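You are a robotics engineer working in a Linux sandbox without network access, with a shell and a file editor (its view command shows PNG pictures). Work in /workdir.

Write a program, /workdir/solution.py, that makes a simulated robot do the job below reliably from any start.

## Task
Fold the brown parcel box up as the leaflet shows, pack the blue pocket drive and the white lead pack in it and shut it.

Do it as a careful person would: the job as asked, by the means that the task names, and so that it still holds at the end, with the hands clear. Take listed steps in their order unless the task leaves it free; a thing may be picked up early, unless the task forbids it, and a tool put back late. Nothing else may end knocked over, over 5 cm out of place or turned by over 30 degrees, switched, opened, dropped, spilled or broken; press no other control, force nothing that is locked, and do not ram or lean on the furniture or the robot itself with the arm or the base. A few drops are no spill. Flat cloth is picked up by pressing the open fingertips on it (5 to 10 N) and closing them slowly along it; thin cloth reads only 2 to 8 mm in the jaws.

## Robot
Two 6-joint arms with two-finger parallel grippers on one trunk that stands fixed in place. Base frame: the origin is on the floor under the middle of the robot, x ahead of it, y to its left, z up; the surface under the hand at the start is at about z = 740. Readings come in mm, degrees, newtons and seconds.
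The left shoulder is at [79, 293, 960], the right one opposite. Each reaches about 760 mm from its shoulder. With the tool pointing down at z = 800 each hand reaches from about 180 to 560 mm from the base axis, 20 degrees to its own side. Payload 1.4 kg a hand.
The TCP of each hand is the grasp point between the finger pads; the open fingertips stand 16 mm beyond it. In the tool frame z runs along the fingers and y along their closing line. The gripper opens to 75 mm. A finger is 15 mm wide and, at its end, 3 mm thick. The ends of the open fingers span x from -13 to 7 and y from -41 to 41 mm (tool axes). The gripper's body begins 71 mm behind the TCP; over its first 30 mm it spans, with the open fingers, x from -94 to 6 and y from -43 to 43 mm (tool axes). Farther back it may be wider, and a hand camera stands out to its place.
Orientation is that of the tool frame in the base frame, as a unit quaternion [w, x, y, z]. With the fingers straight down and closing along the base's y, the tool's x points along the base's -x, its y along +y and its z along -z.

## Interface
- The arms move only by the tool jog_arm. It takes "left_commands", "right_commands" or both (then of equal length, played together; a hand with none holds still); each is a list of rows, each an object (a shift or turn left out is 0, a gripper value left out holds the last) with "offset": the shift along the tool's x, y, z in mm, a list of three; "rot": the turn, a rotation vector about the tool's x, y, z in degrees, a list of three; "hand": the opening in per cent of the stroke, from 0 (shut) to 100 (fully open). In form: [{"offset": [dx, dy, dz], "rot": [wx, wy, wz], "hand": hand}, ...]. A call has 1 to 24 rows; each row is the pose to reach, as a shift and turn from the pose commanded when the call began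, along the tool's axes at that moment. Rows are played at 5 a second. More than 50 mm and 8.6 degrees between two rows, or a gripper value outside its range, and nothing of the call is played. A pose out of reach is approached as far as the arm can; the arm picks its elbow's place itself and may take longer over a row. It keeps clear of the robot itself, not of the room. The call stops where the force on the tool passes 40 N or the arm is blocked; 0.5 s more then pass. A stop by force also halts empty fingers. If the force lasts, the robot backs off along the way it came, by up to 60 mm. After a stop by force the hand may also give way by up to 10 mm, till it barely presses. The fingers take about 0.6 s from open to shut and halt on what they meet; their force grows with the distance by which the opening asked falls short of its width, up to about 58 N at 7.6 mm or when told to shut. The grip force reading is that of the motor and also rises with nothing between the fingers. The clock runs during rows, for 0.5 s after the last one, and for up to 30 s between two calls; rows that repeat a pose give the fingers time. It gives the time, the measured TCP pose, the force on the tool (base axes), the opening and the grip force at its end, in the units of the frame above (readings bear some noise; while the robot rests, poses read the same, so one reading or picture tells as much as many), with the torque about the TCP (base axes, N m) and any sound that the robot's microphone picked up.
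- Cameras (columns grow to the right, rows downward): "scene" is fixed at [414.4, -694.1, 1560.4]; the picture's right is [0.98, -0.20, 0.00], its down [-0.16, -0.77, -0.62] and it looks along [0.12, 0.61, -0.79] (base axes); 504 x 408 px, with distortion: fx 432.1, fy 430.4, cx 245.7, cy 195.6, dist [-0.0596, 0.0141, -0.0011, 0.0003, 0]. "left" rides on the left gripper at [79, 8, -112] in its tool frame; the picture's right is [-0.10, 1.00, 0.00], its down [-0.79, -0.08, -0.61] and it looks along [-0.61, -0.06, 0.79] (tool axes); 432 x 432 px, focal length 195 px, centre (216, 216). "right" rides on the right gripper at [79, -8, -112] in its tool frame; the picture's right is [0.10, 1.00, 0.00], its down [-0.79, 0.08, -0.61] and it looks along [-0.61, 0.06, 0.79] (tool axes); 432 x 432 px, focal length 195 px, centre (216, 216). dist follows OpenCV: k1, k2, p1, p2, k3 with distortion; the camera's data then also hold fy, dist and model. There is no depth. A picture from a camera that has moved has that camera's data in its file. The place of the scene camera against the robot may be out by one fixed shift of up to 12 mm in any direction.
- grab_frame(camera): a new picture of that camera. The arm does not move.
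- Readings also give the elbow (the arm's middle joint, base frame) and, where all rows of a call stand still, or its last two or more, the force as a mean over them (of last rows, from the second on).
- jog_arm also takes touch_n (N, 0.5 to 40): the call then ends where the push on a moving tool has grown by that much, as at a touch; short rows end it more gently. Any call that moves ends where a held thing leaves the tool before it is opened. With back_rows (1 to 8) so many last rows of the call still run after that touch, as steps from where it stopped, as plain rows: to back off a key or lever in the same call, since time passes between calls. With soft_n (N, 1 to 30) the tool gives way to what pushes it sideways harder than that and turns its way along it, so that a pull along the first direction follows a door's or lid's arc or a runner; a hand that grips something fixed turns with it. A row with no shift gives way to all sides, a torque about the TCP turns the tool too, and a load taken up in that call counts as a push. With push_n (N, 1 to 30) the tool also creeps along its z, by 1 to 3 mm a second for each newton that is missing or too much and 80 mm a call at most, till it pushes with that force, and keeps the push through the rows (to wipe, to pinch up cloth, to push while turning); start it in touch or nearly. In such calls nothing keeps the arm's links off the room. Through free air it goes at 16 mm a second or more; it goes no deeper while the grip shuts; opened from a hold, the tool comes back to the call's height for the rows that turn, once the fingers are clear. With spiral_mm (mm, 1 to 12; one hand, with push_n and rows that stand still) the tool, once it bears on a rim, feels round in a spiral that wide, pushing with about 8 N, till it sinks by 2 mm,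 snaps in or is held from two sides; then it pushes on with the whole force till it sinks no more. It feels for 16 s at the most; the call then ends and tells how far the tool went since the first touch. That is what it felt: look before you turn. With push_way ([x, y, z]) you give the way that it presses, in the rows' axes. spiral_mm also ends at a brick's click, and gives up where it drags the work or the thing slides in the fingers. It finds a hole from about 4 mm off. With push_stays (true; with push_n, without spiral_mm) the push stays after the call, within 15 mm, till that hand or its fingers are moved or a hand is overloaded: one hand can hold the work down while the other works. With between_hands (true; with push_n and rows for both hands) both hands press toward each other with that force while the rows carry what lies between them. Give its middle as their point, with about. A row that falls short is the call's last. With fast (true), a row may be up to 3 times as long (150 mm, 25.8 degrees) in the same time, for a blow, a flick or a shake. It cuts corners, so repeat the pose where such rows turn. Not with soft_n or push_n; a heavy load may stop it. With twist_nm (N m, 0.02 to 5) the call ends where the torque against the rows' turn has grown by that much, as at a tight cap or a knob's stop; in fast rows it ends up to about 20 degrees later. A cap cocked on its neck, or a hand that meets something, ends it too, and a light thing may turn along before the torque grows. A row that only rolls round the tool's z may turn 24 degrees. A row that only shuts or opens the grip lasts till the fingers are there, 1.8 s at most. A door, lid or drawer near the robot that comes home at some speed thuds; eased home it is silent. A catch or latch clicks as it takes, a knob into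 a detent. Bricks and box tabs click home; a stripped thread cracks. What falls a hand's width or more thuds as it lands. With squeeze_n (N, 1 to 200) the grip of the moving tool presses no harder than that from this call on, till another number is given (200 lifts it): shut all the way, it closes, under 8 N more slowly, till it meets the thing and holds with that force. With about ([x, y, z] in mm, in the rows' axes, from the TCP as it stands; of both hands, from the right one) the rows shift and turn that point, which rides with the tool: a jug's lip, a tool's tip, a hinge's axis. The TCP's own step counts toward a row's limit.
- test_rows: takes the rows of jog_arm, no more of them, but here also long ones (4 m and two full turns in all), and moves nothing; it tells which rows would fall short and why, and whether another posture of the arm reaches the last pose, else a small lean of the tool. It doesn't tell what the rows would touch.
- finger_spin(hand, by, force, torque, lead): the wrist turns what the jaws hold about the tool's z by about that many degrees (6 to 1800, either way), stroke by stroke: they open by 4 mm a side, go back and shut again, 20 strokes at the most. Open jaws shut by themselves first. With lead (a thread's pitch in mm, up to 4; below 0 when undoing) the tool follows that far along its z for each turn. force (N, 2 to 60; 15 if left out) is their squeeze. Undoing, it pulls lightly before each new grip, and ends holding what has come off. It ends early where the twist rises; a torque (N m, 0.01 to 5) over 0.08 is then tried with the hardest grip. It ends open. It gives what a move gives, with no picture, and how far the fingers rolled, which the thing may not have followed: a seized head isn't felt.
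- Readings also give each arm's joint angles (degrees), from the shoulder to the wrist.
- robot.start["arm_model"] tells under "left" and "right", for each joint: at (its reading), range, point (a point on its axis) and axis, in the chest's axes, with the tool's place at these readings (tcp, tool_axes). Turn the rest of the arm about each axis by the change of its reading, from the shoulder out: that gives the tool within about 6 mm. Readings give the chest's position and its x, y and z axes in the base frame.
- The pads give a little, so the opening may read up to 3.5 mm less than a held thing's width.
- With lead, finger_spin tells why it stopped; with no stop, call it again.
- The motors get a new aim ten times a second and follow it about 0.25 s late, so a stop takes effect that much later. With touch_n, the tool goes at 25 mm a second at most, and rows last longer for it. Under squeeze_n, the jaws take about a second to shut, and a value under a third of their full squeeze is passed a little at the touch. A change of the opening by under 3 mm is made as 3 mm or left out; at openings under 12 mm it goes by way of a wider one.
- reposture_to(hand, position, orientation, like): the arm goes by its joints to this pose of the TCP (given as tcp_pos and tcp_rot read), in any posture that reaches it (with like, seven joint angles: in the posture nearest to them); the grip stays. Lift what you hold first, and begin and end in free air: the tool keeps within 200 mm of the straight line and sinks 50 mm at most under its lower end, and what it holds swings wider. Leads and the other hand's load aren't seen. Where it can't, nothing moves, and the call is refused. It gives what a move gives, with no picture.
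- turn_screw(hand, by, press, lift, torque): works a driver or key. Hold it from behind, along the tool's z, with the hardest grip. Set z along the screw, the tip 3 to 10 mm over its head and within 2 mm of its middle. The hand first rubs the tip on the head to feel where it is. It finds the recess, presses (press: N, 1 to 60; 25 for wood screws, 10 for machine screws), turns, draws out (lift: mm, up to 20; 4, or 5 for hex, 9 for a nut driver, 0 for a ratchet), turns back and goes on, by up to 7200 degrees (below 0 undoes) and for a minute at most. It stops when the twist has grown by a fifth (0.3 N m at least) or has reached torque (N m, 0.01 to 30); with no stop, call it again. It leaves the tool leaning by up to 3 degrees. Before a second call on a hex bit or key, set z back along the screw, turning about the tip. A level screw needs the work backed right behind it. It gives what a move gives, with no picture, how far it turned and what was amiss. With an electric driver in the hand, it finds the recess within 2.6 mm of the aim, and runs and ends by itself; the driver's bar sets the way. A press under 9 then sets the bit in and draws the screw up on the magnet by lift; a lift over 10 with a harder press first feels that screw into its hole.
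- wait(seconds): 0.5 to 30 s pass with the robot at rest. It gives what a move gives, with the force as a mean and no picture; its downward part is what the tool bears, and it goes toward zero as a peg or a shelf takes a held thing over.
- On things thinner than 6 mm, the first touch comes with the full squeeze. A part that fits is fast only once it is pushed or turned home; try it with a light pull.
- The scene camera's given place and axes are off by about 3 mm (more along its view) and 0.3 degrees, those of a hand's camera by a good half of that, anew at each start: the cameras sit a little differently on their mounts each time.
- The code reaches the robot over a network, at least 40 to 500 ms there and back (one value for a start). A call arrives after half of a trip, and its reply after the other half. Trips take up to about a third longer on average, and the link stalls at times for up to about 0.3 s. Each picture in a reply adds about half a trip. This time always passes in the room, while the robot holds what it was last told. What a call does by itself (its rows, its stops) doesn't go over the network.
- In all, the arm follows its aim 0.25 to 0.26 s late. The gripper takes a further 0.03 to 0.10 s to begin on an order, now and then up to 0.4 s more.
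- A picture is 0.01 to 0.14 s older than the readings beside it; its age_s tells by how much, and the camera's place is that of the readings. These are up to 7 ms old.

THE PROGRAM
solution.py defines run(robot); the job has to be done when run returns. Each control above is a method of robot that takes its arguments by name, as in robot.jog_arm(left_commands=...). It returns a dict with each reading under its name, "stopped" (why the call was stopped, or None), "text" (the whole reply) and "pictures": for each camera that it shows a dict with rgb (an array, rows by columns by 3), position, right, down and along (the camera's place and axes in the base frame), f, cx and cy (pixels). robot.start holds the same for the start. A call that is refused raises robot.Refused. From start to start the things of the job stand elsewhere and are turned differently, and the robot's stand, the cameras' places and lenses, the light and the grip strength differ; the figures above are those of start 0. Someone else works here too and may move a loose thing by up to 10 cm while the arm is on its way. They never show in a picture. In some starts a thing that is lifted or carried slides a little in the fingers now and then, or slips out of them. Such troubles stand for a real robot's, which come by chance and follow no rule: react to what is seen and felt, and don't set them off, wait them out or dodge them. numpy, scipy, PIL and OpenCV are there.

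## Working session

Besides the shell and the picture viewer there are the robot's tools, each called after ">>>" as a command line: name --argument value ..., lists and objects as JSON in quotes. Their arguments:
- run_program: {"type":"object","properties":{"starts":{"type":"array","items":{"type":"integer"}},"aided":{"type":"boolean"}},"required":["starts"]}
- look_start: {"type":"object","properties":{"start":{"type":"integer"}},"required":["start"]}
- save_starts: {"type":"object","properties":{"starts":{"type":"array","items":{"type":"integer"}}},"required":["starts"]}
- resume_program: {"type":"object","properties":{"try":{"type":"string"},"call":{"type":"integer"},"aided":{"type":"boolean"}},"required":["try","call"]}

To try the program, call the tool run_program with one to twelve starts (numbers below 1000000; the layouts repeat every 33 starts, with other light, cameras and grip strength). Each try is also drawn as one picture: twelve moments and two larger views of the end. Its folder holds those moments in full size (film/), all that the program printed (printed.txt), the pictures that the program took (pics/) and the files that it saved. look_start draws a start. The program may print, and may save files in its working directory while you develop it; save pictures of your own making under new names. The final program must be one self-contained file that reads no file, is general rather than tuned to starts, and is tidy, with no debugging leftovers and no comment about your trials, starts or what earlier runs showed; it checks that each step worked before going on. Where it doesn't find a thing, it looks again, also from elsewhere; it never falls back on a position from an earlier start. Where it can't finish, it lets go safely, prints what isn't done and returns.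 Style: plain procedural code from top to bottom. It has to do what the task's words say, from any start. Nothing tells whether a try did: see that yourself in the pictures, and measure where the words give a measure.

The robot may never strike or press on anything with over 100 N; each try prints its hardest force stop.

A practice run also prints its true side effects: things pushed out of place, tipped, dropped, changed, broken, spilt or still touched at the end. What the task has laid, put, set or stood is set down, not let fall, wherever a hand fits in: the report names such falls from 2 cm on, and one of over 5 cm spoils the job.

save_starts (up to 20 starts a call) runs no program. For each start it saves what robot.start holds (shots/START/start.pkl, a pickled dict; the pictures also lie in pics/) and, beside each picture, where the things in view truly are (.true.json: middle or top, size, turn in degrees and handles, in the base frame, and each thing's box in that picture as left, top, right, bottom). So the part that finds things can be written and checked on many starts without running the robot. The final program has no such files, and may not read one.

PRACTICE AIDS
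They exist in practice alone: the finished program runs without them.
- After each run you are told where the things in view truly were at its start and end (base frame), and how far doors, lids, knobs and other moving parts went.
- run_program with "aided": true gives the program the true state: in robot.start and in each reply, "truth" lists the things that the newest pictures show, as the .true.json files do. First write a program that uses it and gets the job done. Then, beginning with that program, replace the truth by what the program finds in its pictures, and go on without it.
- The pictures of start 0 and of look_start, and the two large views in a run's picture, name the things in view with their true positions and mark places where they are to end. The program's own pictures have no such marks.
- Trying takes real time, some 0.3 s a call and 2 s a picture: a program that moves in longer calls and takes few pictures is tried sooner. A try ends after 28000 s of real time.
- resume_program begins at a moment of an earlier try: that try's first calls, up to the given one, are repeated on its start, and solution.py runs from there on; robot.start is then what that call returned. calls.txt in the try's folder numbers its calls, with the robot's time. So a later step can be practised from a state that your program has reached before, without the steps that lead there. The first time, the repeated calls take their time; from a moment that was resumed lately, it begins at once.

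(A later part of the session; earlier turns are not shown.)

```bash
        creases = {name: limits}
        if name[:4] == 'side' and limits[1] > 90:
            creases.update({ear + name[4]: (-35, 8) for ear in ('front ear', 'back ear')})
        look_at_box({hand: CREASES[name][3] * outward(hand)[1]}, creases)
        return box['angles'][name] >= enough

    def act():
        hand, side = ways[ready_for([{hand: sum(crease_stroke(name, side), [])} for hand, side in ways])]
        down, roll, out = crease_stroke(name, side)
        before = box['angles'][name]
        used[:] = hand, (max(before - 8, -2), min(before + 55, 102))
        park(other(hand))
        go_to(hand, down[0])
        follow({hand: down}, 25)
        follow({hand: roll + out}, squeeze_n=14)
        box['angles'][name] = np.interp(before, (0, 25, 45, 46, 90), (12, 50, 70, 84, 92))

    until(f'Folding the {name}', done, act, tries)


def hand_axes(hand, lean, roll=0.0):
    return turn(Y, roll) @ tool_axes(outward(hand), lean)


def hold_path(hand, y, force):
    """Closed fingers come down on the base and pin it."""
    return [touch((0, y, CARD + z), hand_axes(hand, 33), push=-f * Z, across=4)
            for z, f in ((90, 0), (50, 0), (15, 0), (4, 0), (0, 0), (0, force / 2), (0, force))]


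def hold(hand, path):
    go_to(hand, path[0])
    follow({hand: path})


def let_go(hand, path):
    follow({hand: path[-3::-1]})


def ear_job(end, s):
    """One hand clamps the side wall; the other swings its ear round and squeezes it back against that wall."""
    worker = S['front hand'] if end < 0 else S['back hand']
    holder, name, tilt = other(worker), ('front ear' if end < 0 else 'back ear') + MARK[s], 85.5
    up, R = np.array([s * cos(tilt), 0, sin(tilt)]), hand_axes(holder, 30 if s > 0 else 38, s * (90 - tilt))
    grip = np.array([s * HALF_X, 63 if end < 0 else -46, CARD / 2]) + 24 * up
    clamp = [touch(grip + z * up, R, jaws=jaws, push=-force * Z)
             for z, jaws, force in ((70, 37, 0), (30, 37, 0), (0, 37, 0), (0, 0, 0), (0, 0, 6), (0, 0, 12))]
    R = hand_axes(worker, 25) if s > 0 else hand_axes(worker, 27, 12)
    hinge = np.array([s * (HALF_X + 45 * cos(tilt)), end * EAR_Y, 28])

    def swing(angle, effort=1.0):
        along, off = np.array([-s * sin(angle), end * cos(angle), 0]), np.array([s * cos(angle), end * sin(angle), 0])
        point = hinge + 35 * along + (1.5 + 13 * max(cos(angle), 0) + 12 * abs(sin(angle))) * off
        gap = s * (hinge - point)[0] + 1.5
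        if angle < 140:
            gap = np.clip(gap + np.interp(angle, (110, 140), (20, 0)), 20, OPEN)
        return touch(point, R, gap, -effort * np.interp(angle, (0, 90, 130, 145), (0, 2, 2.4, 0)) * off, -s * X)

    start = min(S['box']['angles'][name], 60)
    first = swing(start - 18, 0)
    sweep = [beside(first, 50 * Z), beside(first, 20 * Z), first] + [swing(a) for a in np.arange(start, 100, 11)]
    squeeze = [swing(a) for a in np.linspace(105, 174, 8)]
    back = [swing(a, 0) for a in np.linspace(174, 70, 7)[1:]]
    return name, holder, worker, clamp, sweep, squeeze, back + [beside(back[-1], 50 * Z)]


def ear_needs(end, s):
    _, holder, worker, clamp, sweep, squeeze, back = ear_job(end, s)
    return {holder: clamp, worker: sweep + squeeze + back}


def look_with_both(creases=None, front=-130, back=130):
    look_at_box({S['front hand']: front, S['back hand']: back}, creases)


def fold_ear(end, s):
    box, name = S['box'], ear_job(end, s)[0]
    limits = [box['angles'][name] - 12, box['angles'][name] + 12]

    def done():
        side = box['angles']['side' + MARK[s]]
        look_with_both({name: limits, 'side' + MARK[s]: (side - 6, side + 6)})
        return box['angles'][name] >= 78

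    def act():
        ready_for([ear_needs(end, s)])
        _, holder, worker, clamp, sweep, squeeze, back = ear_job(end, s)
        limits[:] = min(box['angles'][name], 40) - 15, 100
        make_room(worker)
        go_to(holder, clamp[0])
        follow({holder: clamp[:3]}, 30)
        follow({holder: clamp[3:4] * 4 + clamp[4:]}, squeeze_n=200)
        go_to(worker, sweep[0])
        follow({worker: sweep})
        follow({worker: squeeze + squeeze[-1:] * 3 + back}, squeeze_n=20)
        box['angles'][name] = 83.0
        follow({holder: [clamp[3], beside(clamp[3], NONE, 20), clamp[2], clamp[2], clamp[0]]})

    until(f'Folding the {name}', done, act, 3)


def make_room(hand):
    """Keeps the hand on its own side of the box, so that the other one can come in."""
    if at(inv(pose_of(S['box'])), hand_now(hand)['point']) @ outward(hand) < 115:
        park(hand)


def across_axes(lean):
    """The jaws close along the box's y, the camera faces the robot, and the top leans to the box's front."""
    return turn(X, lean) @ tool_axes(X)


def across_touch(point, lean, gap=0.0, push=NONE, way=Y, jaws=None):
    return touch(point, across_axes(lean), gap, push, way, -2, jaws)


def frontward(angle):
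    return np.array([0, -cos(angle), sin(angle)])


def on_front(wall, top, s):
    """The wall's crease, the middle of its top, and the point s mm down the outside of the inner wall."""
    foot = np.array([8, -HALF_Y, CARD / 2])
    rim = foot + WALL * frontward(wall)
    edge, angle = rim + STRIP * frontward(wall + top), wall + 2 * top
    return foot, (rim + edge) / 2, edge + s * frontward(angle) + CARD / 2 * frontward(angle - 90)


def crease_moment(angle):
    return 6.8 * min(angle, 9 + 0.44 * (angle - 9))


def front_lift():
    """A finger's face takes the far edge of the flat front by friction and lifts it."""
    def at_edge(point, push=NONE):
        return across_touch(point, 12, OPEN, push, -Y)

    edge = on_front(0, 0, INNER)[2] * (1, 1, 0)
    path = [at_edge(edge - 9 * Y + z * Z) for z in (60, 20, 5)] + [at_edge(edge - 9 * Y, -3 * Z)]
    path += [at_edge(edge, force * Y - 3 * Z) for force in (0, 3, 6, 6, 6)]
    path += [at_edge(on_front(a, a / 3, INNER)[2], (0, 5 if a < 12 else 4, min(a / 4, 1.5)))
             for a in (0, 1, 2, 4, 7, 10, 14, 18, 22, 26, 30)]
    return path + [beside(path[-1], (0, -y, z)) for y, z in ((5, -5), (25, -12), (45, -12), (45, 30))]


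def front_roll():
    """A fingertip rolls the front over the ears, the jaws squeeze its two walls together and set its tabs in.

    Gives the roll, the squeeze, the setting of the tabs and the last push on the wall's top."""
    start = float(np.clip(S['box']['angles']['front'], 6, 14))

    def roll(wall, top, lean, gap, s=32):
        angle = wall + 2 * top
        foot, rim, point = on_front(wall, top, s)
        contact = on_front(wall, top, INNER)[2] if angle < 90 else point
        point = (contact - 14 * Z if angle < 90 else point) - np.interp(angle, (90, 120), (2, 0)) * Y
        point[2] = max(point[2], 7)
        if gap is None:
            return across_touch(point, lean, (point[1] + 83.1) / cos(lean), crease_moment(top) / s * cos(angle) * Z)
        levers = np.array([[(contact - hinge)[2], (hinge - contact)[1]] for hinge in (foot, rim)])
        moments = [crease_moment(wall) * min(1, (wall - start) / 20), crease_moment(top)]
        push = np.append(0, np.linalg.solve(levers.T @ levers + 16 * np.eye(2), levers.T @ moments))
        return across_touch(point, lean, gap, push + unit(foot - contact) * np.interp(angle, (60, 110), (4, 0)))

    def low(gap, z, down=0.0, out=0.0, jaws=None):
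        return across_touch((8, gap - 83.1, z), 0, gap, (0, -out, -down), jaws=jaws)

    def on_top(z, down=0.0):
        return across_touch((8, -76, z), 0, push=-down * Z)

    first = roll(start, 0, 25, 0)
    over = [beside(first, (0, -15, z)) for z in (60, 30, 22, 15, 7, 0)] + [first] * 2
    over += [roll(a, (a - start) / 2.4, 25, np.interp(a, (30, 54), (0, 60))) for a in np.linspace(start, 54, 11)]
    over += [roll(a, b, 25, 60) for a, b in np.linspace((60, 20), (82, 32), 7)]
    over += [roll(83, b, 25, 60) for b in np.linspace(35, 50, 6)]
    over += [roll(85, b, lean, 55) for b, lean in np.linspace((52, 24), (60, 20), 4)]
    squeeze = [roll(88, b, lean, None) for b, lean in np.linspace((62, 19), (70, 15), 4)]
    squeeze += [roll(90, b, lean, None, s) for b, lean, s in np.linspace((72, 13, 33), (84, 0, 38), 6)]
    squeeze += squeeze[-1:] * 3 + [low(*row) for row in ((22, 12, 2), (27, 9, 4), (28, 6, 6), (28, 5, 4), (28, 8, -1))]
    tabs = [low(gap, 9) for gap in (24, 20, 16)] + [low(9.7, 9, jaws=0)] * 6
    tabs += [low(9.7, 9, down, out, 0) for down, out in ((8, 0), (16, 0), (22, 0), (22, 0), (22, 3), (22, 6), (22, 6))]
    tabs += [low(9.7, 9, 16, 6, 12.5)] * 5 + [low(9.7, 7, 10, 6, 0)] * 5 + [low(gap, 6) for gap in (13, 20, 30, 45, 45)]
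    tabs += [low(45, 76)]
    push = [on_top(70)] * 4 + [on_top(58), on_top(54), on_top(53, 5)] + [on_top(52, f) for f in (10, 10, 15, 15, 20, 20)]
    return over, squeeze, tabs, push + [on_top(52), on_top(90)]


def front_needs():
    return {S['back hand']: hold_path(S['back hand'], 45, 18), S['front hand']: front_lift() + sum(front_roll(), [])}


def fold_front():
    box, front, back = S['box'], S['front hand'], S['back hand']
    pin = hold_path(back, 45, 18)

    def raised():
        look_with_both({'front': (-2, 30), 'inner': (-5, 25)}, -160)
        return box['angles']['front'] > 5

    def lift():
        ready_for([front_needs()])
        make_room(front)
        hold(back, pin)
        go_to(front, front_lift()[0])
        follow({front: front_lift()})
        box['angles']['front'] = 10.0
        let_go(back, pin)

    def locked():
        if box['angles']['front'] < 40:
            return False
        look_with_both({'front': (30, 96), 'top': (0, 100), 'inner': (20, 100)})
        return box['angles']['front'] > 82 and S['clicks'] >= 2

    def roll():
        ready_for([front_needs()])
        over, squeeze, tabs, push = front_roll()
        make_room(front)
        hold(back, pin)
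        if box['angles']['front'] < 82:
            go_to(front, over[0])
            box['angles'].update(front=45.0, top=30.0, inner=50.0)
            follow({front: over})
            follow({front: squeeze}, squeeze_n=30)
            follow({front: tabs}, squeeze_n=200)
        go_to(front, push[0])
        follow({front: push})
        if S['clicks']:
            box['angles'].update(front=90.0, top=90.0, inner=90.0)
        let_go(back, pin)

    until('Lifting the front', raised, lift, 4)
    until('Locking the front wall', locked, roll, 4)


def backward(angle):
    return np.array([0, cos(angle), sin(angle)])


def on_lid(wall, lid, s, off=0.0):
    """The point s mm along the lid and off mm outside it."""
    return np.array([0, HALF_Y, CARD / 2]) + WALL * backward(wall) + s * backward(wall + lid) + off * backward(wall + lid - 90)


def back_swing():
    """The flap is pinched, and back wall and lid swing up by it as one. Gives the way in, the swing and the way out."""
    angles = S['box']['angles']
    start = max(angles['back'], 0)

    def on_flap(wall, jaws=0.0, s=19):
        lid = min(0.25 * (wall - start) + angles['lid'], 10)
        angle = wall + lid + np.interp(wall, (start, start + 30, 84), (angles['flap'], 45, 25))
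        push = (0.8 * backward(wall + lid + 90) + 2 * backward(wall + lid)) * min((wall - start) / 15, 1) * (jaws == 0)
        R = across_axes(angle - 90) @ turn(Y, -25)
        return touch(on_lid(wall, lid, LID) + s * backward(angle), R, push=push, across=-2, jaws=jaws)

    swing = [on_flap(start)] * 4 + [on_flap(a) for a in np.linspace(start + 3, 84, 16)] + [on_flap(84)] * 2
    swing += [on_flap(a) for a in np.linspace(84, 36, 8)[1:]]
    return ([on_flap(start, 30, s) for s in (90, 45, 19)], swing,
            [on_flap(36, jaws, s) for jaws, s in ((15, 19), (40, 19), (40, 19), (40, 70))])


def back_needs():
    return {S['front hand']: hold_path(S['front hand'], -30, 15), S['back hand']: sum(back_swing(), [])}


def raise_back():
    box, front, back = S['box'], S['front hand'], S['back hand']
    pin, limits = hold_path(front, -30, 15), {'flap': (30, 90)}

    def done():
        look_with_both(limits, back=260)
        return box['angles']['back'] > 22

    def act():
        ready_for([back_needs()])
        way_in, swing, way_out = back_swing()
        limits.update(back=(-2, 50), lid=(-12, 25))
        limits['flap'] = limits.pop('flap')
        make_room(back)
        hold(front, pin)
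        go_to(back, way_in[0])
        follow({back: way_in}, 25)
        follow({back: swing + way_out}, squeeze_n=200)
        box['angles'].update(back=31.0, lid=0.0, flap=50.0)
        let_go(front, pin)

    until('Raising the back wall', done, act, 3)


def lid_push(angle, effort=1.0, off=0.0):
    """The back hand's waypoint for the lid at that angle to the table; late on, its other finger backs the wall."""
    angles = S['box']['angles']
    start = min(angles['back'] + angles['lid'], 60)
    wall = np.interp(angle, (start, 102), (min(angles['back'], start), 90.5))
    point = on_lid(wall, angle - wall, np.interp(angle, (70, 105), (125, 66)), 1.5 + off + np.interp(angle, (30, 70), (18, 0)))
    push = effort * np.interp(angle, (start, start + 20, 100, 110), (0, 0.7, 1, 2.5)) * backward(angle + 90)
    lean = np.interp(angle, (120, 152, 168, 180), (-50, -35, -25, -22.5))
    R = across_axes(lean) @ turn(Y, np.interp(angle, (70, 120), (-15, 0)))
    return touch(point, R, np.interp(angle, (100, 125), (0, OPEN)), push, -Y, -2)


def lid_moves():
    """The stages of shutting the lid, each as hand: waypoints."""
    front, back, angles = S['front hand'], S['back hand'], S['box']['angles']
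    start, rest = min(angles['back'] + angles['lid'], 60), min(angles['flap'], 75)

    def on_strip(z, force=0.0, y=-77):
        return across_touch((0, y, z), 52, push=(0, 0.3 * force, -force))

    def on_flap(lid, flap, off=0.0):
        point = on_lid(90.5, lid - 90.5, LID) + 28 * backward(lid + flap) + (3.5 + off) * backward(lid + flap - 90)
        return across_touch(point, 52, push=0.13 * max(flap - rest, 0) * backward(lid + flap + 90))

    first, last = lid_push(start, 0, 8), lid_push(180, 0)
    together = np.linspace(152, 169, 9)
    return [{front: [on_strip(100), on_strip(65), on_strip(56), on_strip(52, 5), on_strip(52, 10), on_strip(52, 10)]},
            {back: [beside(first, (0, 100, 90)), beside(first, (0, 70, 10)), beside(first, (0, 35, 5)), first]
             + [lid_push(a) for a in np.linspace(start, 150, 36)[1:]]},
            {front: [on_strip(52), on_strip(60, 0, -85), on_strip(75, 0, -115), on_strip(125, 0, -125), on_flap(150, rest, 12)]
             + [on_flap(150, a) for a in np.linspace(rest, 108, 10)] + [on_flap(150, 108)]},
            {front: [on_flap(a, 108) for a in together] + [on_flap(169, 108)], back: [lid_push(a) for a in together]},
            {front: [on_strip(60, 0, -80), on_strip(80, 0, -120), on_strip(100, 0, -150)]},
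            {back: [lid_push(a) for a in (171, 173, 175, 177, 178, 179, 179, 179)] + [last]
             + [beside(last, (0, y, z)) for y, z in ((4, 3), (9, 15), (15, 30), (40, 90))]}]


def lid_needs():
    return {hand: sum((stage.get(hand, []) for stage in lid_moves()), []) for hand in HANDS}


def shut_lid():
    box, limits = S['box'], {}

    def done():
        look_with_both(limits, back=130 if limits else 260)
        return box['angles']['back'] + box['angles']['lid'] > 174

    def act():
        ready_for([lid_needs()])
        stages = lid_moves()
        make_room(S['back hand'])
        limits.update(back=(20, 96), lid=(0, 100))
        for k, stage in enumerate(stages):
            for hand, path in stage.items() if k < 2 else ():
                rise(hand, free_height())
                go_to(hand, path[0])
            follow(stage)
        box['angles'].update(back=89.0, lid=91.0, flap=90.0)

    until('Shutting the lid', done, act, 3)
E
cat > f/h_items.py <<'E'
# ---------------------------------------------------------------- the items

def grip_on(item, side, lean):
    """The waypoint that takes the item across its width, in the item's frame."""
    return touch((0, 4 * side, item['floor'] + 5 + lean / 10), tool_axes(side * Y, lean), jaws=2 * item['half'][0] + 16)


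def choose_grip(item):
    """The best margin of reach, with the hand, the camera's side and the lean that give it."""
    options = []
    for lean in (20, 28, 10):
        for hand in HANDS:
            for side in MARK:
                grip = moved(pose_of(item), grip_on(item, side, lean))
                poses = np.array([beside(grip, z * Z)['pose'] for z in (0, 80)])
                options.append((min(reach_margin(hand, poses).min(), 5), hand, side, lean))
    return max(options, key=lambda option: option[0])


def follow_item(item, view):
    """Updates the item's place from the view, if it fits; the item may lie on the table or on the card."""
    view = dict(view, table=view['table'] + view['card'])
    for reach in (16, 120):
        trial = dict(item)
        search_place([view], trial, reach, reach / 2)
        if fit_outline([view], trial, (8, 4, 3))[0] > 0.75:
            item['place'] = trial['place']
            return True
    return False


def look_at_item(item):
    hand = min(HANDS, key=lambda hand: np.linalg.norm(arm_base(hand)[:2] - item['place'][:2]) - 100 * SIDE[hand])
    park(other(hand))
    view = view_from(hand, pose_of(item)[:3, 3] + 20 * SIDE[hand] * Y, SIDE[hand] * Y, free_height())
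    if not follow_item(item, view):
        find_item(item)


def pull_nearer(item):
    """Lays a fingertip on an item that no grip reaches and draws it toward the left arm."""
    top = pose_of(item)[:3, 3] + item['thick'] * Z
    way = unit(np.array([330, 230, top[2]]) - top)
    back = unit((arm_base('left') - top) * (1, 1, 0))
    options = [('left', touch(top, turn(np.cross(Z, back), tilt) @ tool_axes(turn(Z, swing) @ back)))
               for tilt in (30, 40, 50, 60) for swing in (90, -90)]
    for distance in (min(130, np.linalg.norm(top[:2] - (330, 230))), 90, 60, 40):
        path = at(pose_of(item), points_of(item))[:, None] + np.outer(np.linspace(0, distance, 6), way)
        if all(gap_to(rest, path).min() > 5 for rest in S['items'] if rest is not item) and drag(options, distance * way):
            item['place'] = item['place'] + 0.9 * distance * way
            return look_at_item(item)
    raise Failed(f"the {item['name']} cannot be reached")


def within_reach(item):
    for _ in range(4):
        if choose_grip(item)[0] > 2:
            break
        look_at_item(item)
        if choose_grip(item)[0] <= 2:
            pull_nearer(item)
    return choose_grip(item)[1:]


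def take(item, hand, side, lean):
    """Comes over the item, looks where it lies now, and takes it."""
    grip = grip_on(item, side, lean)
    park(other(hand))
    rise(hand, free_height())
    for _ in range(3):
        aim = pose_of(item)
        travel(hand, moved(aim, beside(grip, Z * (free_height() - 25), OPEN)))
        if not follow_item(item, shoot(hand)):
            find_item(item)
            raise Failed(f"the {item['name']} lay elsewhere")
        if apart(aim, pose_of(item))[0] < 15:
            break
    grip = moved(pose_of(item), grip)
    if reach_margin(hand, grip['pose']) < 0:
        raise Failed(f"the {item['name']} lay out of that grip's reach")
    follow_in_room({hand: [beside(grip, z * Z) for z in (60, 35, 35, 15, 4, 0)]}, 30)
    follow_in_room({hand: [dict(grip, jaws=0)] * 6}, squeeze_n=25)
    check_grip(item, hand)


def check_grip(item, hand):
    if not -6 < S['reply'][hand + '_finger_gap'] - 2 * item['half'][0] < 3:
        raise Failed(f"the {item['name']} is not in the fingers")


def item_way(item, hand, grip, goal):
    """Waypoints that carry the gripped item to just over the goal, level, and no higher than what it passes needs."""
    start = pose_of(item)
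    spin = bearing(*(goal[:3, :3] @ start[:3, :3].T)[1::-1, 0])
    shares = np.linspace(0, 1, int(np.linalg.norm(goal[:2, 3] - start[:2, 3]) / 20) + 6)
    ways = [[frame(np.append((start + t * (goal - start))[:2, 3], TABLE), turn(Z, t * angle) @ start[:3, :3]) for t in shares]
            for angle in (spin, spin - 360 * np.sign(spin))]
    way = max(ways, key=lambda way: reach_margin(hand, np.array([frame(60 * Z) @ T @ grip['pose'] for T in way])).min())
    own = np.vstack([points_of(item) * (1, 1, 0), at(grip['pose'], TOOL_CORNERS) - 20 * Z])
    others = np.vstack([at(pose_of(thing), points_of(thing)) + thing['thick'] / 2 * Z
                        for thing in [S['box']] + S['items'] if thing is not item])
    heights = []
    for T in way:
        offsets = others - at(T, own)[:, None]
        heights.append(max([18.0, *(offsets[np.linalg.norm(offsets[..., :2], axis=-1) < 35, 2] + 12)]))
    heights = [max(heights[max(k - 1, 0):k + 2]) for k in range(len(way))]
    return [moved(frame(z * Z) @ T, dict(grip, jaws=0, push=1.5 * Z)) for T, z in zip(way, heights)]


def move_item(item, hand, side, lean, goal):
    """Takes the item and sets it down with its underside's middle at the goal (a frame in the room)."""
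    take(item, hand, side, lean)
    grip = grip_on(item, side, lean)
    way = item_way(item, hand, grip, goal)
    end = moved(goal @ frame(-item['floor'] * Z), dict(grip, jaws=0))
    height = way[-1]['point'][2] - end['point'][2]
    S['carrying'] = True
    follow_in_room({hand: way + [beside(end, height * Z)]}, 25)
    check_grip(item, hand)
    follow_in_room({hand: [beside(end, 8 * Z), beside(end, 3 * Z), end, dict(end, push=-2 * Z)]}, 15)
    S['carrying'] = False
    jaws = 2 * item['half'][0] + 7
    follow_in_room({hand: [beside(end, z * Z, jaws) for z in (0, 0, 0, 0, 15, 30, 85)]})
    item['place'] = np.array([*goal[:2, 3], bearing(goal[1, 0], goal[0, 0])])


def set_aside(item, zone):
    """Moves an item that lies in the zone of the work (points in the room) to the nearest free spot outside it."""
    def done():
        return gap_to(item, zone).min() > 14

    def act():
        hand, side, lean = within_reach(item)
        if done():
            return
        places = lattice(range(230, 600, 15), range(60, 440, 15), range(0, 360, 15))
        frames, grip = on_table(places), grip_on(item, side, lean)
        spots = spread_over(frames, points_of(item) * (1.4, 1.1, 0))
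        margins = [reach_margin(hand, frame(z * Z) @ frames @ grip['pose']) for z in (0, 80)]
        margins += [charted('footing', spots).min(1) / 2]
        margins += [(gap_to(rest, spots).min(1) - 15) / 3 for rest in S['items'] if rest is not item]
        busy = np.vstack([zone, at(pose_of(S['box']), points_of(S['box']))])
        margins.append([((np.abs(at(inv(T), busy)[:, :2]) - item['half']).max(1).min() - 20) / 3 for T in frames])
        best = (np.minimum(np.min(margins, 0), 7) - 0.004 * place_distance(places, item['place'])).argmax()
        move_item(item, hand, side, lean, frames[best])

    until(f"Setting the {item['name']} aside", done, act, 4)


def berth(item, s):
    """Where the item is let down in the box: along that side wall, tipped so that the finger clears the wall."""
    return frame((s * (62 - item['half'][0]), 4, CARD + item['half'][0] * sin(8)), turn(Y, -8 * s))


def packed(item):
    corners = at(inv(pose_of(S['box'])) @ pose_of(item), item['points'])
    return np.abs(corners[:, 0]).max() < 73 and -62 < corners[:, 1].min() and corners[:, 1].max() < 72


def pack_item(item, s):
    box, tried = S['box'], []

    def done():
        if tried:
            hand = tried[-1]
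            view = view_of_box(hand, 40 * outward(hand)[1])
            follow_box([view], {}, 16)
            if not follow_item(item, view):
                find_item(item)
            item['floor'] = CARD * (np.abs(at(inv(pose_of(box)), pose_of(item)[:3, 3])[:2]).max() < HALF_Y)
        return packed(item)

    def act():
        hand, side, lean = within_reach(item)
        inside = berth(item, s) @ frame(R=turn(Z, 0 if side * outward(hand)[1] > 0 else 180))
        end = moved(inside, grip_on(item, side, lean))
        ready_for([{hand: [beside(end, 70 * Z), end]}])
        tried.append(hand)
        move_item(item, hand, side, lean, pose_of(box) @ inside @ np.diag([box['flip'], 1, 1, 1]))
        item['floor'] = CARD

    until(f"Packing the {item['name']}", done, act, 5)
E
cat > f/z_run.py <<'E'
# ---------------------------------------------------------------- the job

def begin(robot):
    cameras = {name: new_view(picture)['pose'] for name, picture in robot.start['pictures'].items()}
    poses = {hand: read_pose(robot.start, hand) for hand in HANDS}
    S.clear()
    S.update(robot=robot, reply=robot.start, command=poses, jaws={hand: OPEN for hand in HANDS},
             fit={hand: ARM_MEAN for hand in HANDS}, camera={hand: inv(poses[hand]) @ cameras[hand] for hand in HANDS},
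             box=new_box(), views=[], clicks=0, carrying=False, calibrated=False,
             items=[new_item('lead pack', 'white', 100, 50, 20), new_item('pocket drive', 'blue', 98, 54, 17)])
    S['camera']['scene'] = cameras['scene']


def look_around():
    until('Calibrating the arms', lambda: S['calibrated'], calibrate, 3)
    survey()
    S['box']['flip'] = 1.0 if cos(S['box']['place'][2]) < 0 else -1.0
    S['front hand'], S['back hand'] = HANDS[::int(S['box']['flip'])]


def clear_the_table():
    jobs = [ear_needs(end, s) for end in MARK for s in MARK] + [front_needs()]
    choose_home(jobs)
    zone = np.vstack([swept_points(job) for job in jobs])
    zone = at(on_table(S['home'], S['box']['flip']), zone[zone[:, 2] < 30])
    for item in sorted(S['items'], key=lambda item: item['place'][0]):
        set_aside(item, zone)


def fold_sides():
    fold_alone('side-', 85, 9)
    fold_alone('side+', 85, 9)


def fold_ears():
    for end in (-1, 1):
        for s in (1, -1):
            fold_ear(end, s)


def fold_flap_and_wings():
    fold_alone('flap', 44, 5)
    fold_alone('wing+', 86, 8)
    fold_alone('wing-', 86, 8)


def pack_items():
    for item, s in zip(S['items'], (-1, 1)):
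        pack_item(item, s)


STEPS = [look_around, clear_the_table, fold_sides, fold_ears, fold_front, fold_flap_and_wings, raise_back, pack_items, shut_lid]


def run(robot):
    begin(robot)
    for step in STEPS:
        step()
E
cat > mock.py <<'E'
# mock.py STATEFILE... : runs the plan from state1 with no physics and no vision; lists reach trouble
import sys,glob,pickle,os,time
for f in sorted(glob.glob('/workdir/f/*.py')):
    if '/x_' not in f: exec(compile(open(f).read(),f,'exec'))
np.set_printoptions(suppress=True,linewidth=200,precision=0)
V=os.environ.get('V')
class Robot:
    class Refused(Exception): pass
    def __init__(s): s.T=dict(S['command']);s.t=0;s.gap={h:75 for h in HANDS};s.n=0
    def reply(s):
        r=dict(stopped=None,text='',time_s=s.t)
        for h,T in s.T.items():
            x,y,z,w=Rotation.from_matrix(T[:3,:3]).as_quat();r[h+'_tcp_pos']=T[:3,3];r[h+'_tcp_rot']=[w,x,y,z];r[h+'_finger_gap']=s.gap[h]
        return r
    def jog_arm(s,**k):
        for h in HANDS:
            rows=k.get(h+'_commands')
            if not rows: continue
            assert len(rows)<=24;A=s.T[h];prev=A
            for r in rows:
                T=A@frame(r['offset'],turn(r['rot']));d,a=apart(prev,T);assert d<=50 and a<=8.6,(d,a);prev=T
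            s.T[h]=prev;s.gap[h]=rows[-1]['hand']*.75;n=len(rows)
        s.t+=n*.2+.8;s.n+=1;return s.reply()
def who():
    fr=sys._getframe(2);w=[]
    while fr and len(w)<3:
        if fr.f_code.co_name not in('play','follow','follow_in_room','until','<lambda>','<listcomp>','<dictcomp>','go_to'): w.append(fr.f_code.co_name+':'+str(fr.f_lineno))
        fr=fr.f_back
    return '<'.join(w)
_cf=command_for;bad={}
def command_for(h,w):
    m=reach_margin(h,w['pose'])
    if m<-.5: k=h[0]+':'+who();bad[k]=min(bad.get(k,0),round(float(m)))
    return _cf(h,w)
def shoot(c): S['robot'].t+=.5;S['pics']=S.get('pics',0)+1;return {}
def follow_box(v,c,r):
    a=S['box']['angles']
    if a['front']==45: a.update(front=90,top=90,inner=90);S['clicks']=2
    return True
def follow_item(i,v): return True
def check_grip(i,h): pass
def wrap(n):
    f=globals()[n]
    def w(*a):
        r=f(*a);log.append(f"{n[:5]}{(a[0]['place'] if isinstance(a[0],dict) else S['box']['place']).round().astype(int)}");return r
    globals()[n]=w
for n in('carry_box','drag_blank','move_item','pull_nearer'): wrap(n)
_rf=ready_for
def ready_for(jobs):
    k=_rf(jobs);m=job_margins(S['box']['place'][None],jobs[k],S['items'])[0]
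    if m<1.5: log.append(f'!m{m:.0f}')
    return k
files={}
for d in sorted(glob.glob('/workdir/runs/*/state1.pkl')): files[int(d.split('start')[1].split('/')[0])]=d
for i in ([int(a) for a in sys.argv[1:]] or sorted(k for k in files if k<33)):
    S.clear();S.update(pickle.load(open(files[i],'rb'))['S']);S['robot']=Robot();S['reply']=S['robot'].reply();log=[];bad.clear();t0=time.time()
    S['box']={**new_box(),'place':S['box']['place']}
    S['items']=[{**new_item(*a),'place':it['place']} for it,a in zip(S['items'],(('lead pack','white',100,50,20),('pocket drive','blue',98,54,17)))]
    S['box']['flip']=1.0 if cos(S['box']['place'][2])<0 else -1.0;S['front hand'],S['back hand']=HANDS[::int(S['box']['flip'])]
    try:
        for k,step in enumerate(STEPS[1:]):
            log.append(f'|{k+1}');step()
            if k==0: log.append(f"home{S['home'].astype(int)}")
    except Failed as e: log.append('FAILED '+str(e))
    print(i,re.sub(' +',' ',' '.join(log)).replace('[ ','['),bad or '','t',round(S['robot'].t),'pics',S['pics'],'cpu',round(time.time()-t0))
E
python3 mock.py
```

```text
0 |1 home[388 -84 180] |2 drag_[388 -100 167] |3 carry[388 -84 180] |4 |5 |6 |7 move_[425 -88 0] pull_[563 136 115] move_[353 -88 0] |8 carry[388 -84 174]  t 823 pics 65 cpu 4
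2 |1 home[388 -84 180] |2 |3 carry[388 -84 180] |4 |5 |6 |7 move_[425 -88 0] move_[353 -88 0] |8 carry[388 -72 174]  t 827 pics 62 cpu 4
14 |1 home[388 -84 180] |2 drag_[403 -88 190] |3 |4 |5 |6 |7 carry[388 -72 180] move_[425 -76 0] move_[353 -76 0] |8 {'l:move_item:118<w:45<act:179': -2, 'l:rise:91<view_from:21<view_of_box:136': -6} t 840 pics 62 cpu 3
26 |1 move_[515 150 60] home[388 -84 180] |2 |3 carry[388 -84 180] |4 |5 |6 |7 move_[425 -88 0] pull_[504 77 5] move_[353 -88 0] |8 carry[388 -84 174]  t 892 pics 65 cpu 6
```

```bash
cd /workdir; wc -l f/*.py; cat mk.py; cat f/a_geometry.py f/b_things.py
```

```text
  223 f/a_geometry.py
  104 f/b_things.py
  194 f/c_vision.py
  136 f/d_motion.py
  210 f/e_look.py
  148 f/f_place.py
  412 f/g_fold.py
  182 f/h_items.py
   73 f/x_dev.py
   58 f/z_run.py
 1740 total
# mk.py [final] [stop=K] [res=RUNDIR:K] : build solution.py from f/
import sys,glob,pickle,zlib,base64,py_compile
a=dict(x.split('=') if '=' in x else (x,1) for x in sys.argv[1:])
parts=[p for p in sorted(glob.glob('/workdir/f/*.py')) if '/x_' not in p]
s='\n\n\n'.join(open(p).read().rstrip() for p in parts)+'\n'
if 'final' not in a:
    R=None
    if 'res' in a:
        d,k=a['res'].split(':');d=glob.glob(f'/workdir/runs/{d}*')[0];raw=open(f'{d}/state{k}.pkl','rb').read();R=base64.b64encode(zlib.compress(raw)).decode()
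        st=pickle.loads(raw);print('resume',d.split('/')[-1],'call',st['n'],'t',st['t'],[l for l in open(d+'/calls.txt') if l.startswith(f"{st['n']} ")])
    s+='\n\n'+open('/workdir/f/x_dev.py').read()+f"\nSTOP={a.get('stop',99)}\nRESUME={R!r}\n"
    if 'extra' in a: s+=open(f"/workdir/f/x_{a['extra']}.py").read()
open('/workdir/solution.py','w').write(s);py_compile.compile('/workdir/solution.py',doraise=True)
"""Folds a parcel box from its flat blank, packs the drive and the lead pack in it and shuts it."""
import re

import cv2
import numpy as np
from scipy.optimize import least_squares
from scipy.spatial.transform import Rotation

X, Y, Z = np.eye(3)
NONE = np.zeros(3)
HANDS = ('left', 'right')
SIDE = {'left': 1.0, 'right': -1.0}
TABLE = 740.0
TIP = 16.0
OPEN = 75.0

# What is known during a run: the robot, its last reply, the commanded poses, the fitted arms, the things.
S = {}


class Failed(Exception):
    """A step that did not work."""


# ---------------------------------------------------------------- geometry

def sin(degrees):
    return np.sin(np.radians(degrees))


def cos(degrees):
    return np.cos(np.radians(degrees))


def bearing(y, x):
    return np.degrees(np.arctan2(y, x))


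def wrapped(degrees):
    return (degrees + 180) % 360 - 180


def dot(a, b):
    return (a * b).sum(-1)


def unit(v):
    return np.asarray(v, float) / (np.linalg.norm(v, axis=-1, keepdims=True) + 1e-12)


def turn(axis, degrees=1.0):
    return cv2.Rodrigues(np.radians(degrees) * np.asarray(axis, float))[0]


def turn_vector(R):
    return np.degrees(Rotation.from_matrix(R).as_rotvec())


def frame(p=NONE, R=np.eye(3)):
    T = np.eye(4)
    T[:3, :3], T[:3, 3] = R, p
    return T


def inv(T):
    return frame(-T[:3, :3].T @ T[:3, 3], T[:3, :3].T)


def at(T, points):
    return np.asarray(points, float) @ T[:3, :3].T + T[:3, 3]


def blend(A, B, t):
    R = A[:3, :3] @ turn(turn_vector(A[:3, :3].T @ B[:3, :3]), t)
    return frame(A[:3, 3] + t * (B[:3, 3] - A[:3, 3]), R)


def apart(A, B):
    return np.linalg.norm(A[:3, 3] - B[:3, 3]), np.linalg.norm(turn_vector(A[:3, :3].T @ B[:3, :3]))


def on_table(places, flip=1.0):
    """Frames on the table for places (x, y, heading); a flip of -1 mirrors the frame's x."""
    x, y, heading = np.moveaxis(np.asarray(places, float), -1, 0)
    T = np.tile(np.eye(4), x.shape + (1, 1))
    T[..., 0, 0], T[..., 1, 0] = flip * cos(heading), flip * sin(heading)
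    T[..., 0, 1], T[..., 1, 1] = -sin(heading), cos(heading)
    T[..., 0, 3], T[..., 1, 3], T[..., 2, 3] = x, y, TABLE
    return T


def lattice(*ranges):
    return np.stack(np.meshgrid(*ranges, indexing='ij'), -1).reshape(-1, len(ranges)).astype(float)


def around(reach, step):
    return np.arange(-int(reach / step), int(reach / step) + 1) * float(step)


def tool_axes(camera_side, lean=0.0):
    """Axes of a tool that points down, its camera to that side and its top leaning the same way."""
    x = unit(camera_side)
    return turn(np.cross(Z, x), lean) @ np.column_stack([x, np.cross(-Z, x), -Z])


def touch(point, R, gap=0.0, push=NONE, way=X, across=-3.0, jaws=None):
    """A waypoint: of jaws open by gap, the fingertip that lies that way is at the point and pushes so there."""
    point = np.asarray(point, float)
    pose = frame(point - R @ (across, np.sign(R[:, 1] @ way) * gap / 2, TIP), R)
    return dict(pose=pose, jaws=gap if jaws is None else jaws, push=np.asarray(push, float), point=point)


def moved(T, waypoint):
    """The waypoint carried along by T; a mirroring T swaps the fingers."""
    pose = T @ waypoint['pose'] @ np.diag([1, np.sign(np.linalg.det(T)), 1, 1])
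    return dict(waypoint, pose=pose, push=T[:3, :3] @ waypoint['push'], point=at(T, waypoint['point']))


def beside(waypoint, shift, jaws=None):
    """The waypoint shifted, with no push."""
    return dict(moved(frame(shift), waypoint), push=NONE, jaws=waypoint['jaws'] if jaws is None else jaws)


# ---------------------------------------------------------------- the arms

UPPER, FORE, WRIST, FORE_BEND = 264.0, 252.2, 74.0, 103.77
WRIST_IN_TOOL = np.array([-44.0, 0.0, -166.3])
LOW = np.array([-140.0, -88.0, 16.0, -88.0, -88.0, -118.0])
HIGH = np.array([140.0, 118.0, 175.0, 88.0, 88.0, 118.0])
LONGEST, STAND = 514.0, 150.0
TOOL_CORNERS = np.array([(105, 0, -112), (-94, 45, -85), (-94, -45, -85), (0, 70, -60), (0, -70, -60)])

# What is fitted for each arm: joint offsets, shift and tilt of its mount, turn and shift of its camera.
ARM_MEAN = np.array([0, 0.5, 0, 0, 0, 0] + [0, 0, -2] + [0, -1.0] + [0, 0, 0] + [0, 0, 0], float)
ARM_SPREAD = np.array([1.5, 1, 1, 3, 3, 3] + [10, 6, 4] + [0.3, 0.4] + [0.2] * 3 + [1.5] * 3, float)

# Degrees for each N m: what a joint bends unread, and what its motor yields; then its play in degrees.
SAG = np.array([0.03, 0.03, 0.06, 0.2, 0.38, 0.12])
GIVE = np.array([0.22, 0.19, 0.28, 4.4, 4.8, 4.6])
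PLAY = np.array([0.0, 0.0, 0.0, 0.1, 0.12, 0.2])


def arm_base(hand):
    return np.array([60.0, 300.0 * SIDE[hand], 960.0])


def chain(hand, q):
    """Points and axes of the six joints, and the tool's pose."""
    out, across, _ = turn(Z, q[0]).T
    rise = np.array([90 - q[1], FORE_BEND - q[1] - q[2], 90 - q[1] - q[2] - q[3]])
    links = np.outer(cos(rise), out) + np.outer(sin(rise), Z)
    shoulder = arm_base(hand) + 20 * out
    elbow = shoulder + UPPER * links[0]
    knuckle = elbow + FORE * links[1]
    wrist = knuckle + WRIST * links[2]
    hinge = sin(rise[2]) * out - cos(rise[2]) * Z
    R = np.column_stack([hinge, across, links[2]]) @ turn(X, q[4]) @ turn(Z, q[5])
    points = np.array([arm_base(hand), shoulder, elbow, knuckle, wrist, wrist])
    return points, np.array([Z, across, across, across, hinge, R[:, 2]]), frame(wrist - R @ WRIST_IN_TOOL, R)


def joints_for(hand, T):
    """Joint angles for tool poses, and by how many mm the arm could stretch farther."""
    R = T[..., :3, :3]
    wrist = R @ WRIST_IN_TOOL + T[..., :3, 3] - arm_base(hand)
    out = unit(wrist * (1, 1, 0))
    across = np.cross(Z, out)
    lean = np.clip(dot(R[..., 2], across), -0.9999, 0.9999)
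    link = unit(R[..., 2] - lean[..., None] * across)
    hinge = np.cross(across, link)
    knuckle = wrist - WRIST * link
    r, h = dot(knuckle, out) - 20, knuckle[..., 2]
    d = np.clip(np.hypot(r, h), 20, UPPER + FORE - 0.01)
    q1 = 90 - bearing(h, r) - np.degrees(np.arccos((UPPER**2 + d**2 - FORE**2) / (2 * UPPER * d)))
    q2 = np.degrees(np.arccos((d**2 - UPPER**2 - FORE**2) / (2 * UPPER * FORE))) + FORE_BEND - 90
    pitch = wrapped(bearing(link[..., 2], dot(link, out)) + 90) - 90
    q = np.stack([bearing(out[..., 1], out[..., 0]), q1, q2, 90 - q1 - q2 - pitch, -np.degrees(np.arcsin(lean)),
                  bearing(-dot(R[..., 1], hinge), dot(R[..., 0], hinge))], -1)
    return q, LONGEST - np.hypot(r, h)


def joint_errors(hand, q, fit):
    """True minus read joint angles: offsets, and sag and play under the arm's weight."""
    points, axes, T = chain(hand, q)
    centres = np.array([points[0], (points[1] + points[2]) / 2, (points[2] + points[3]) / 2,
                        (points[3] + points[4]) / 2, at(T, (-44, 0, -150)), at(T, (-35, 0, -85))])
    weights = np.triu(np.tile([0.0, 14.7, 9.8, 4.9, 3.9, 6.9], (6, 1)))
    lever = (weights @ centres - weights.sum(1)[:, None] * points) / 1000
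    torque = lever[:, 0] * axes[:, 1] - lever[:, 1] * axes[:, 0]
    return fit[:6] + SAG * torque + PLAY * np.tanh(torque / 0.05)


def mount(hand, fit):
    return frame(arm_base(hand) + fit[6:9], turn((*fit[9:11], 0))) @ frame(-arm_base(hand))


def true_pose(hand, read, fit):
    q = joints_for(hand, read)[0]
    return mount(hand, fit) @ chain(hand, q + joint_errors(hand, q, fit))[2]


def command_for(hand, waypoint):
    """The pose to command so that the soft arm truly stands at the waypoint and pushes as it says."""
    fit = S['fit'][hand]
    back = inv(mount(hand, fit))
    q = joints_for(hand, back @ waypoint['pose'])[0]
    points, axes, _ = chain(hand, q)
    torque = dot(np.cross(at(back, waypoint['point']) - points, waypoint['push']), axes) / 1000
    return chain(hand, np.clip(q - joint_errors(hand, q, fit) + GIVE * torque, LOW, HIGH))[2]


def reach_margin(hand, T):
    """How far true tool poses are from the arm's limits and the robot's stand, in degrees or steps of 3 mm."""
    fit = S['fit'][hand]
    q, stretch = joints_for(hand, inv(mount(hand, fit)) @ T)
    q = q - fit[:6]
    nearest = (T[..., 0, :3] @ TOOL_CORNERS.T).min(-1) + T[..., 0, 3]
    return np.minimum(np.minimum(q - LOW, HIGH - q).min(-1), np.minimum(stretch, nearest - STAND) / 3)


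def read_pose(reply, hand):
    w, x, y, z = reply[hand + '_tcp_rot']
    return frame(reply[hand + '_tcp_pos'], Rotation.from_quat([x, y, z, w]).as_matrix())
# ---------------------------------------------------------------- the things

# The blank in its own frame: x across, y from the front wall to the lid, z up from the table.
CARD, HALF_X, HALF_Y, WALL, EAR_Y = 3.0, 84.0, 81.6, 49.0, 78.3
STRIP, INNER, LID, FLAP, WING_X, WING = 6.7, 46.7, 152.9, 40.0, 79.4, 40.6
MARK = {1: '+', -1: '-'}


def both_halves(half):
    return half + [(-x, y) for x, y in half[::-1]]


def blank_panels():
    """name: (parent, point on the crease, crease axis, outline), parents first."""
    panels = {
        'base': (None, None, None, both_halves([(84, -81.6), (84, 81.6)])),
        'front': ('base', (0, -81.6), -X, both_halves([(84, -130.6), (84, -81.6)])),
        'top': ('front', (0, -130.6), -X, both_halves([(81, -137.3), (81, -130.6)])),
        'inner': ('top', (0, -137.3), -X, both_halves([(28.3, -184), (31.3, -187), (60.8, -187), (63.8, -184),
                                                       (78.1, -184), (81, -137.3)])),
        'back': ('base', (0, 81.6), X, both_halves([(84, 81.6), (84, 130.6)])),
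        'lid': ('back', (0, 130.6), X, both_halves([(79.4, 130.6), (79.4, 283.5)])),
        'flap': ('lid', (0, 283.5), X, both_halves([(75, 283.5), (62, 323.5)])),
    }
    for s, mark in MARK.items():
        shapes = {
            'side': ('base', (84, 0), -s * Y, [(84, -78.3), (133, -78.3), (133, 78.3), (84, 78.3)]),
            'front ear': ('side' + mark, (0, -78.3), -X, [(87.4, -137.8), (120.5, -137.8), (131.1, -119.8),
                                                          (131.1, -78.3), (87.4, -78.3)]),
            'back ear': ('side' + mark, (0, 78.3), X, [(87.4, 78.3), (131.1, 78.3), (131.1, 115.3), (120.8, 134.5),
                                                       (87.4, 134.5)]),
            'wing': ('lid', (79.4, 0), -s * Y, [(79.4, 137), (92, 141.6), (103.3, 152.7), (120, 179.5), (120, 261),
                                                (79.4, 277)]),
        }
        for name, (parent, point, axis, outline) in shapes.items():
            panels[name + mark] = (parent, (s * point[0], point[1]), axis, [(s * x, y) for x, y in outline[::s]])
    return panels


def new_thing(name, colour, thick, panels, holes=()):
    """A thing made of flat panels, with points along their edges and a chart of them at 2 pixels a mm."""
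    owner, points, normals = [], [], []
    chart = np.full((1400, 1400), 255, np.uint8)
    outlines = [(k, k, panel[3]) for k, panel in enumerate(panels.values())] + [(0, 255, hole) for hole in holes]
    for k, ink, outline in outlines:
        corners = np.array([(x, y, 0.0) for x, y in outline])
        cv2.fillPoly(chart, [np.round(corners[:, :2] * 2 + 700).astype(np.int32)], ink)
        for a, b in zip(corners, np.roll(corners, -1, 0)):
            n = int(np.linalg.norm(b - a) / 4 + 0.3)
            owner += [k] * n
            points += [a + (b - a) * (i + 0.5) / n for i in range(n)]
            normals += [np.cross(unit(b - a), Z)] * n
    return dict(name=name, colour=colour, thick=thick, panels=panels, chart=chart, owner=np.array(owner),
                points=np.array(points), normals=np.array(normals), place=None, flip=1.0, floor=0.0,
                angles={part: 0.0 for part in list(panels)[1:]})


def new_box():
    slots = [[(s * x, y) for x, y in [(28.4, -78.2), (28.4, -72.5), (63.6, -72.5), (63.6, -78.2)][::s]] for s in MARK]
    return new_thing('box', 'card', CARD, blank_panels(), slots)


def new_item(name, colour, length, width, height):
    outline = both_halves([(width / 2, -length / 2), (width / 2, length / 2)])
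    return dict(new_thing(name, colour, height, {'body': (None, None, None, outline)}), half=np.array([width, length]) / 2)


def pose_of(thing):
    return on_table(thing['place'], thing['flip'])


def panel_frames(thing, angles):
    """The frames of the panels' mid-planes in the thing's frame, for crease angles in degrees (0 is flat)."""
    frames = {}
    for name, (parent, point, axis, _) in thing['panels'].items():
        if parent is None:
            frames[name] = frame(Z * (thing['floor'] + thing['thick'] / 2))
        else:
            R, p = turn(axis, angles[name]), np.array([*point, 0.0])
            frames[name] = frames[parent] @ frame(p - R @ p, R)
    return np.array(list(frames.values()))


def placed(frames, owner, points):
    return dot(frames[owner, :3, :3], points[:, None]) + frames[owner, :3, 3]


def points_of(thing):
    """Points all over the thing as it is folded now, in its own frame."""
    points = placed(panel_frames(thing, thing['angles']), thing['owner'], thing['points'])
    return np.vstack([points[::5]] + [points[thing['owner'] == k].mean(0) for k in range(len(thing['panels']))])


def cast(thing, frames, eye, rays, panels):
    """Depth and number of the first face of these panels that each ray meets; -1 where it meets none."""
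    depth, face = np.full(len(rays), np.inf), np.full(len(rays), -1)
    for k in panels:
        start, way = at(inv(frames[k]), eye), rays @ frames[k, :3, :3]
        for level in (-thing['thick'] / 2, thing['thick'] / 2):
            t = (level - start[2]) / (way[:, 2] + 1e-9)
            cell = np.clip((start[:2] + t[:, None] * way[:, :2]) * 2 + 700.5, 0, 1399).astype(int)
            met = (t > 0) & (t < depth) & (thing['chart'][cell[:, 1], cell[:, 0]] == k)
            depth[met], face[met] = t[met], k
    return depth, face
```

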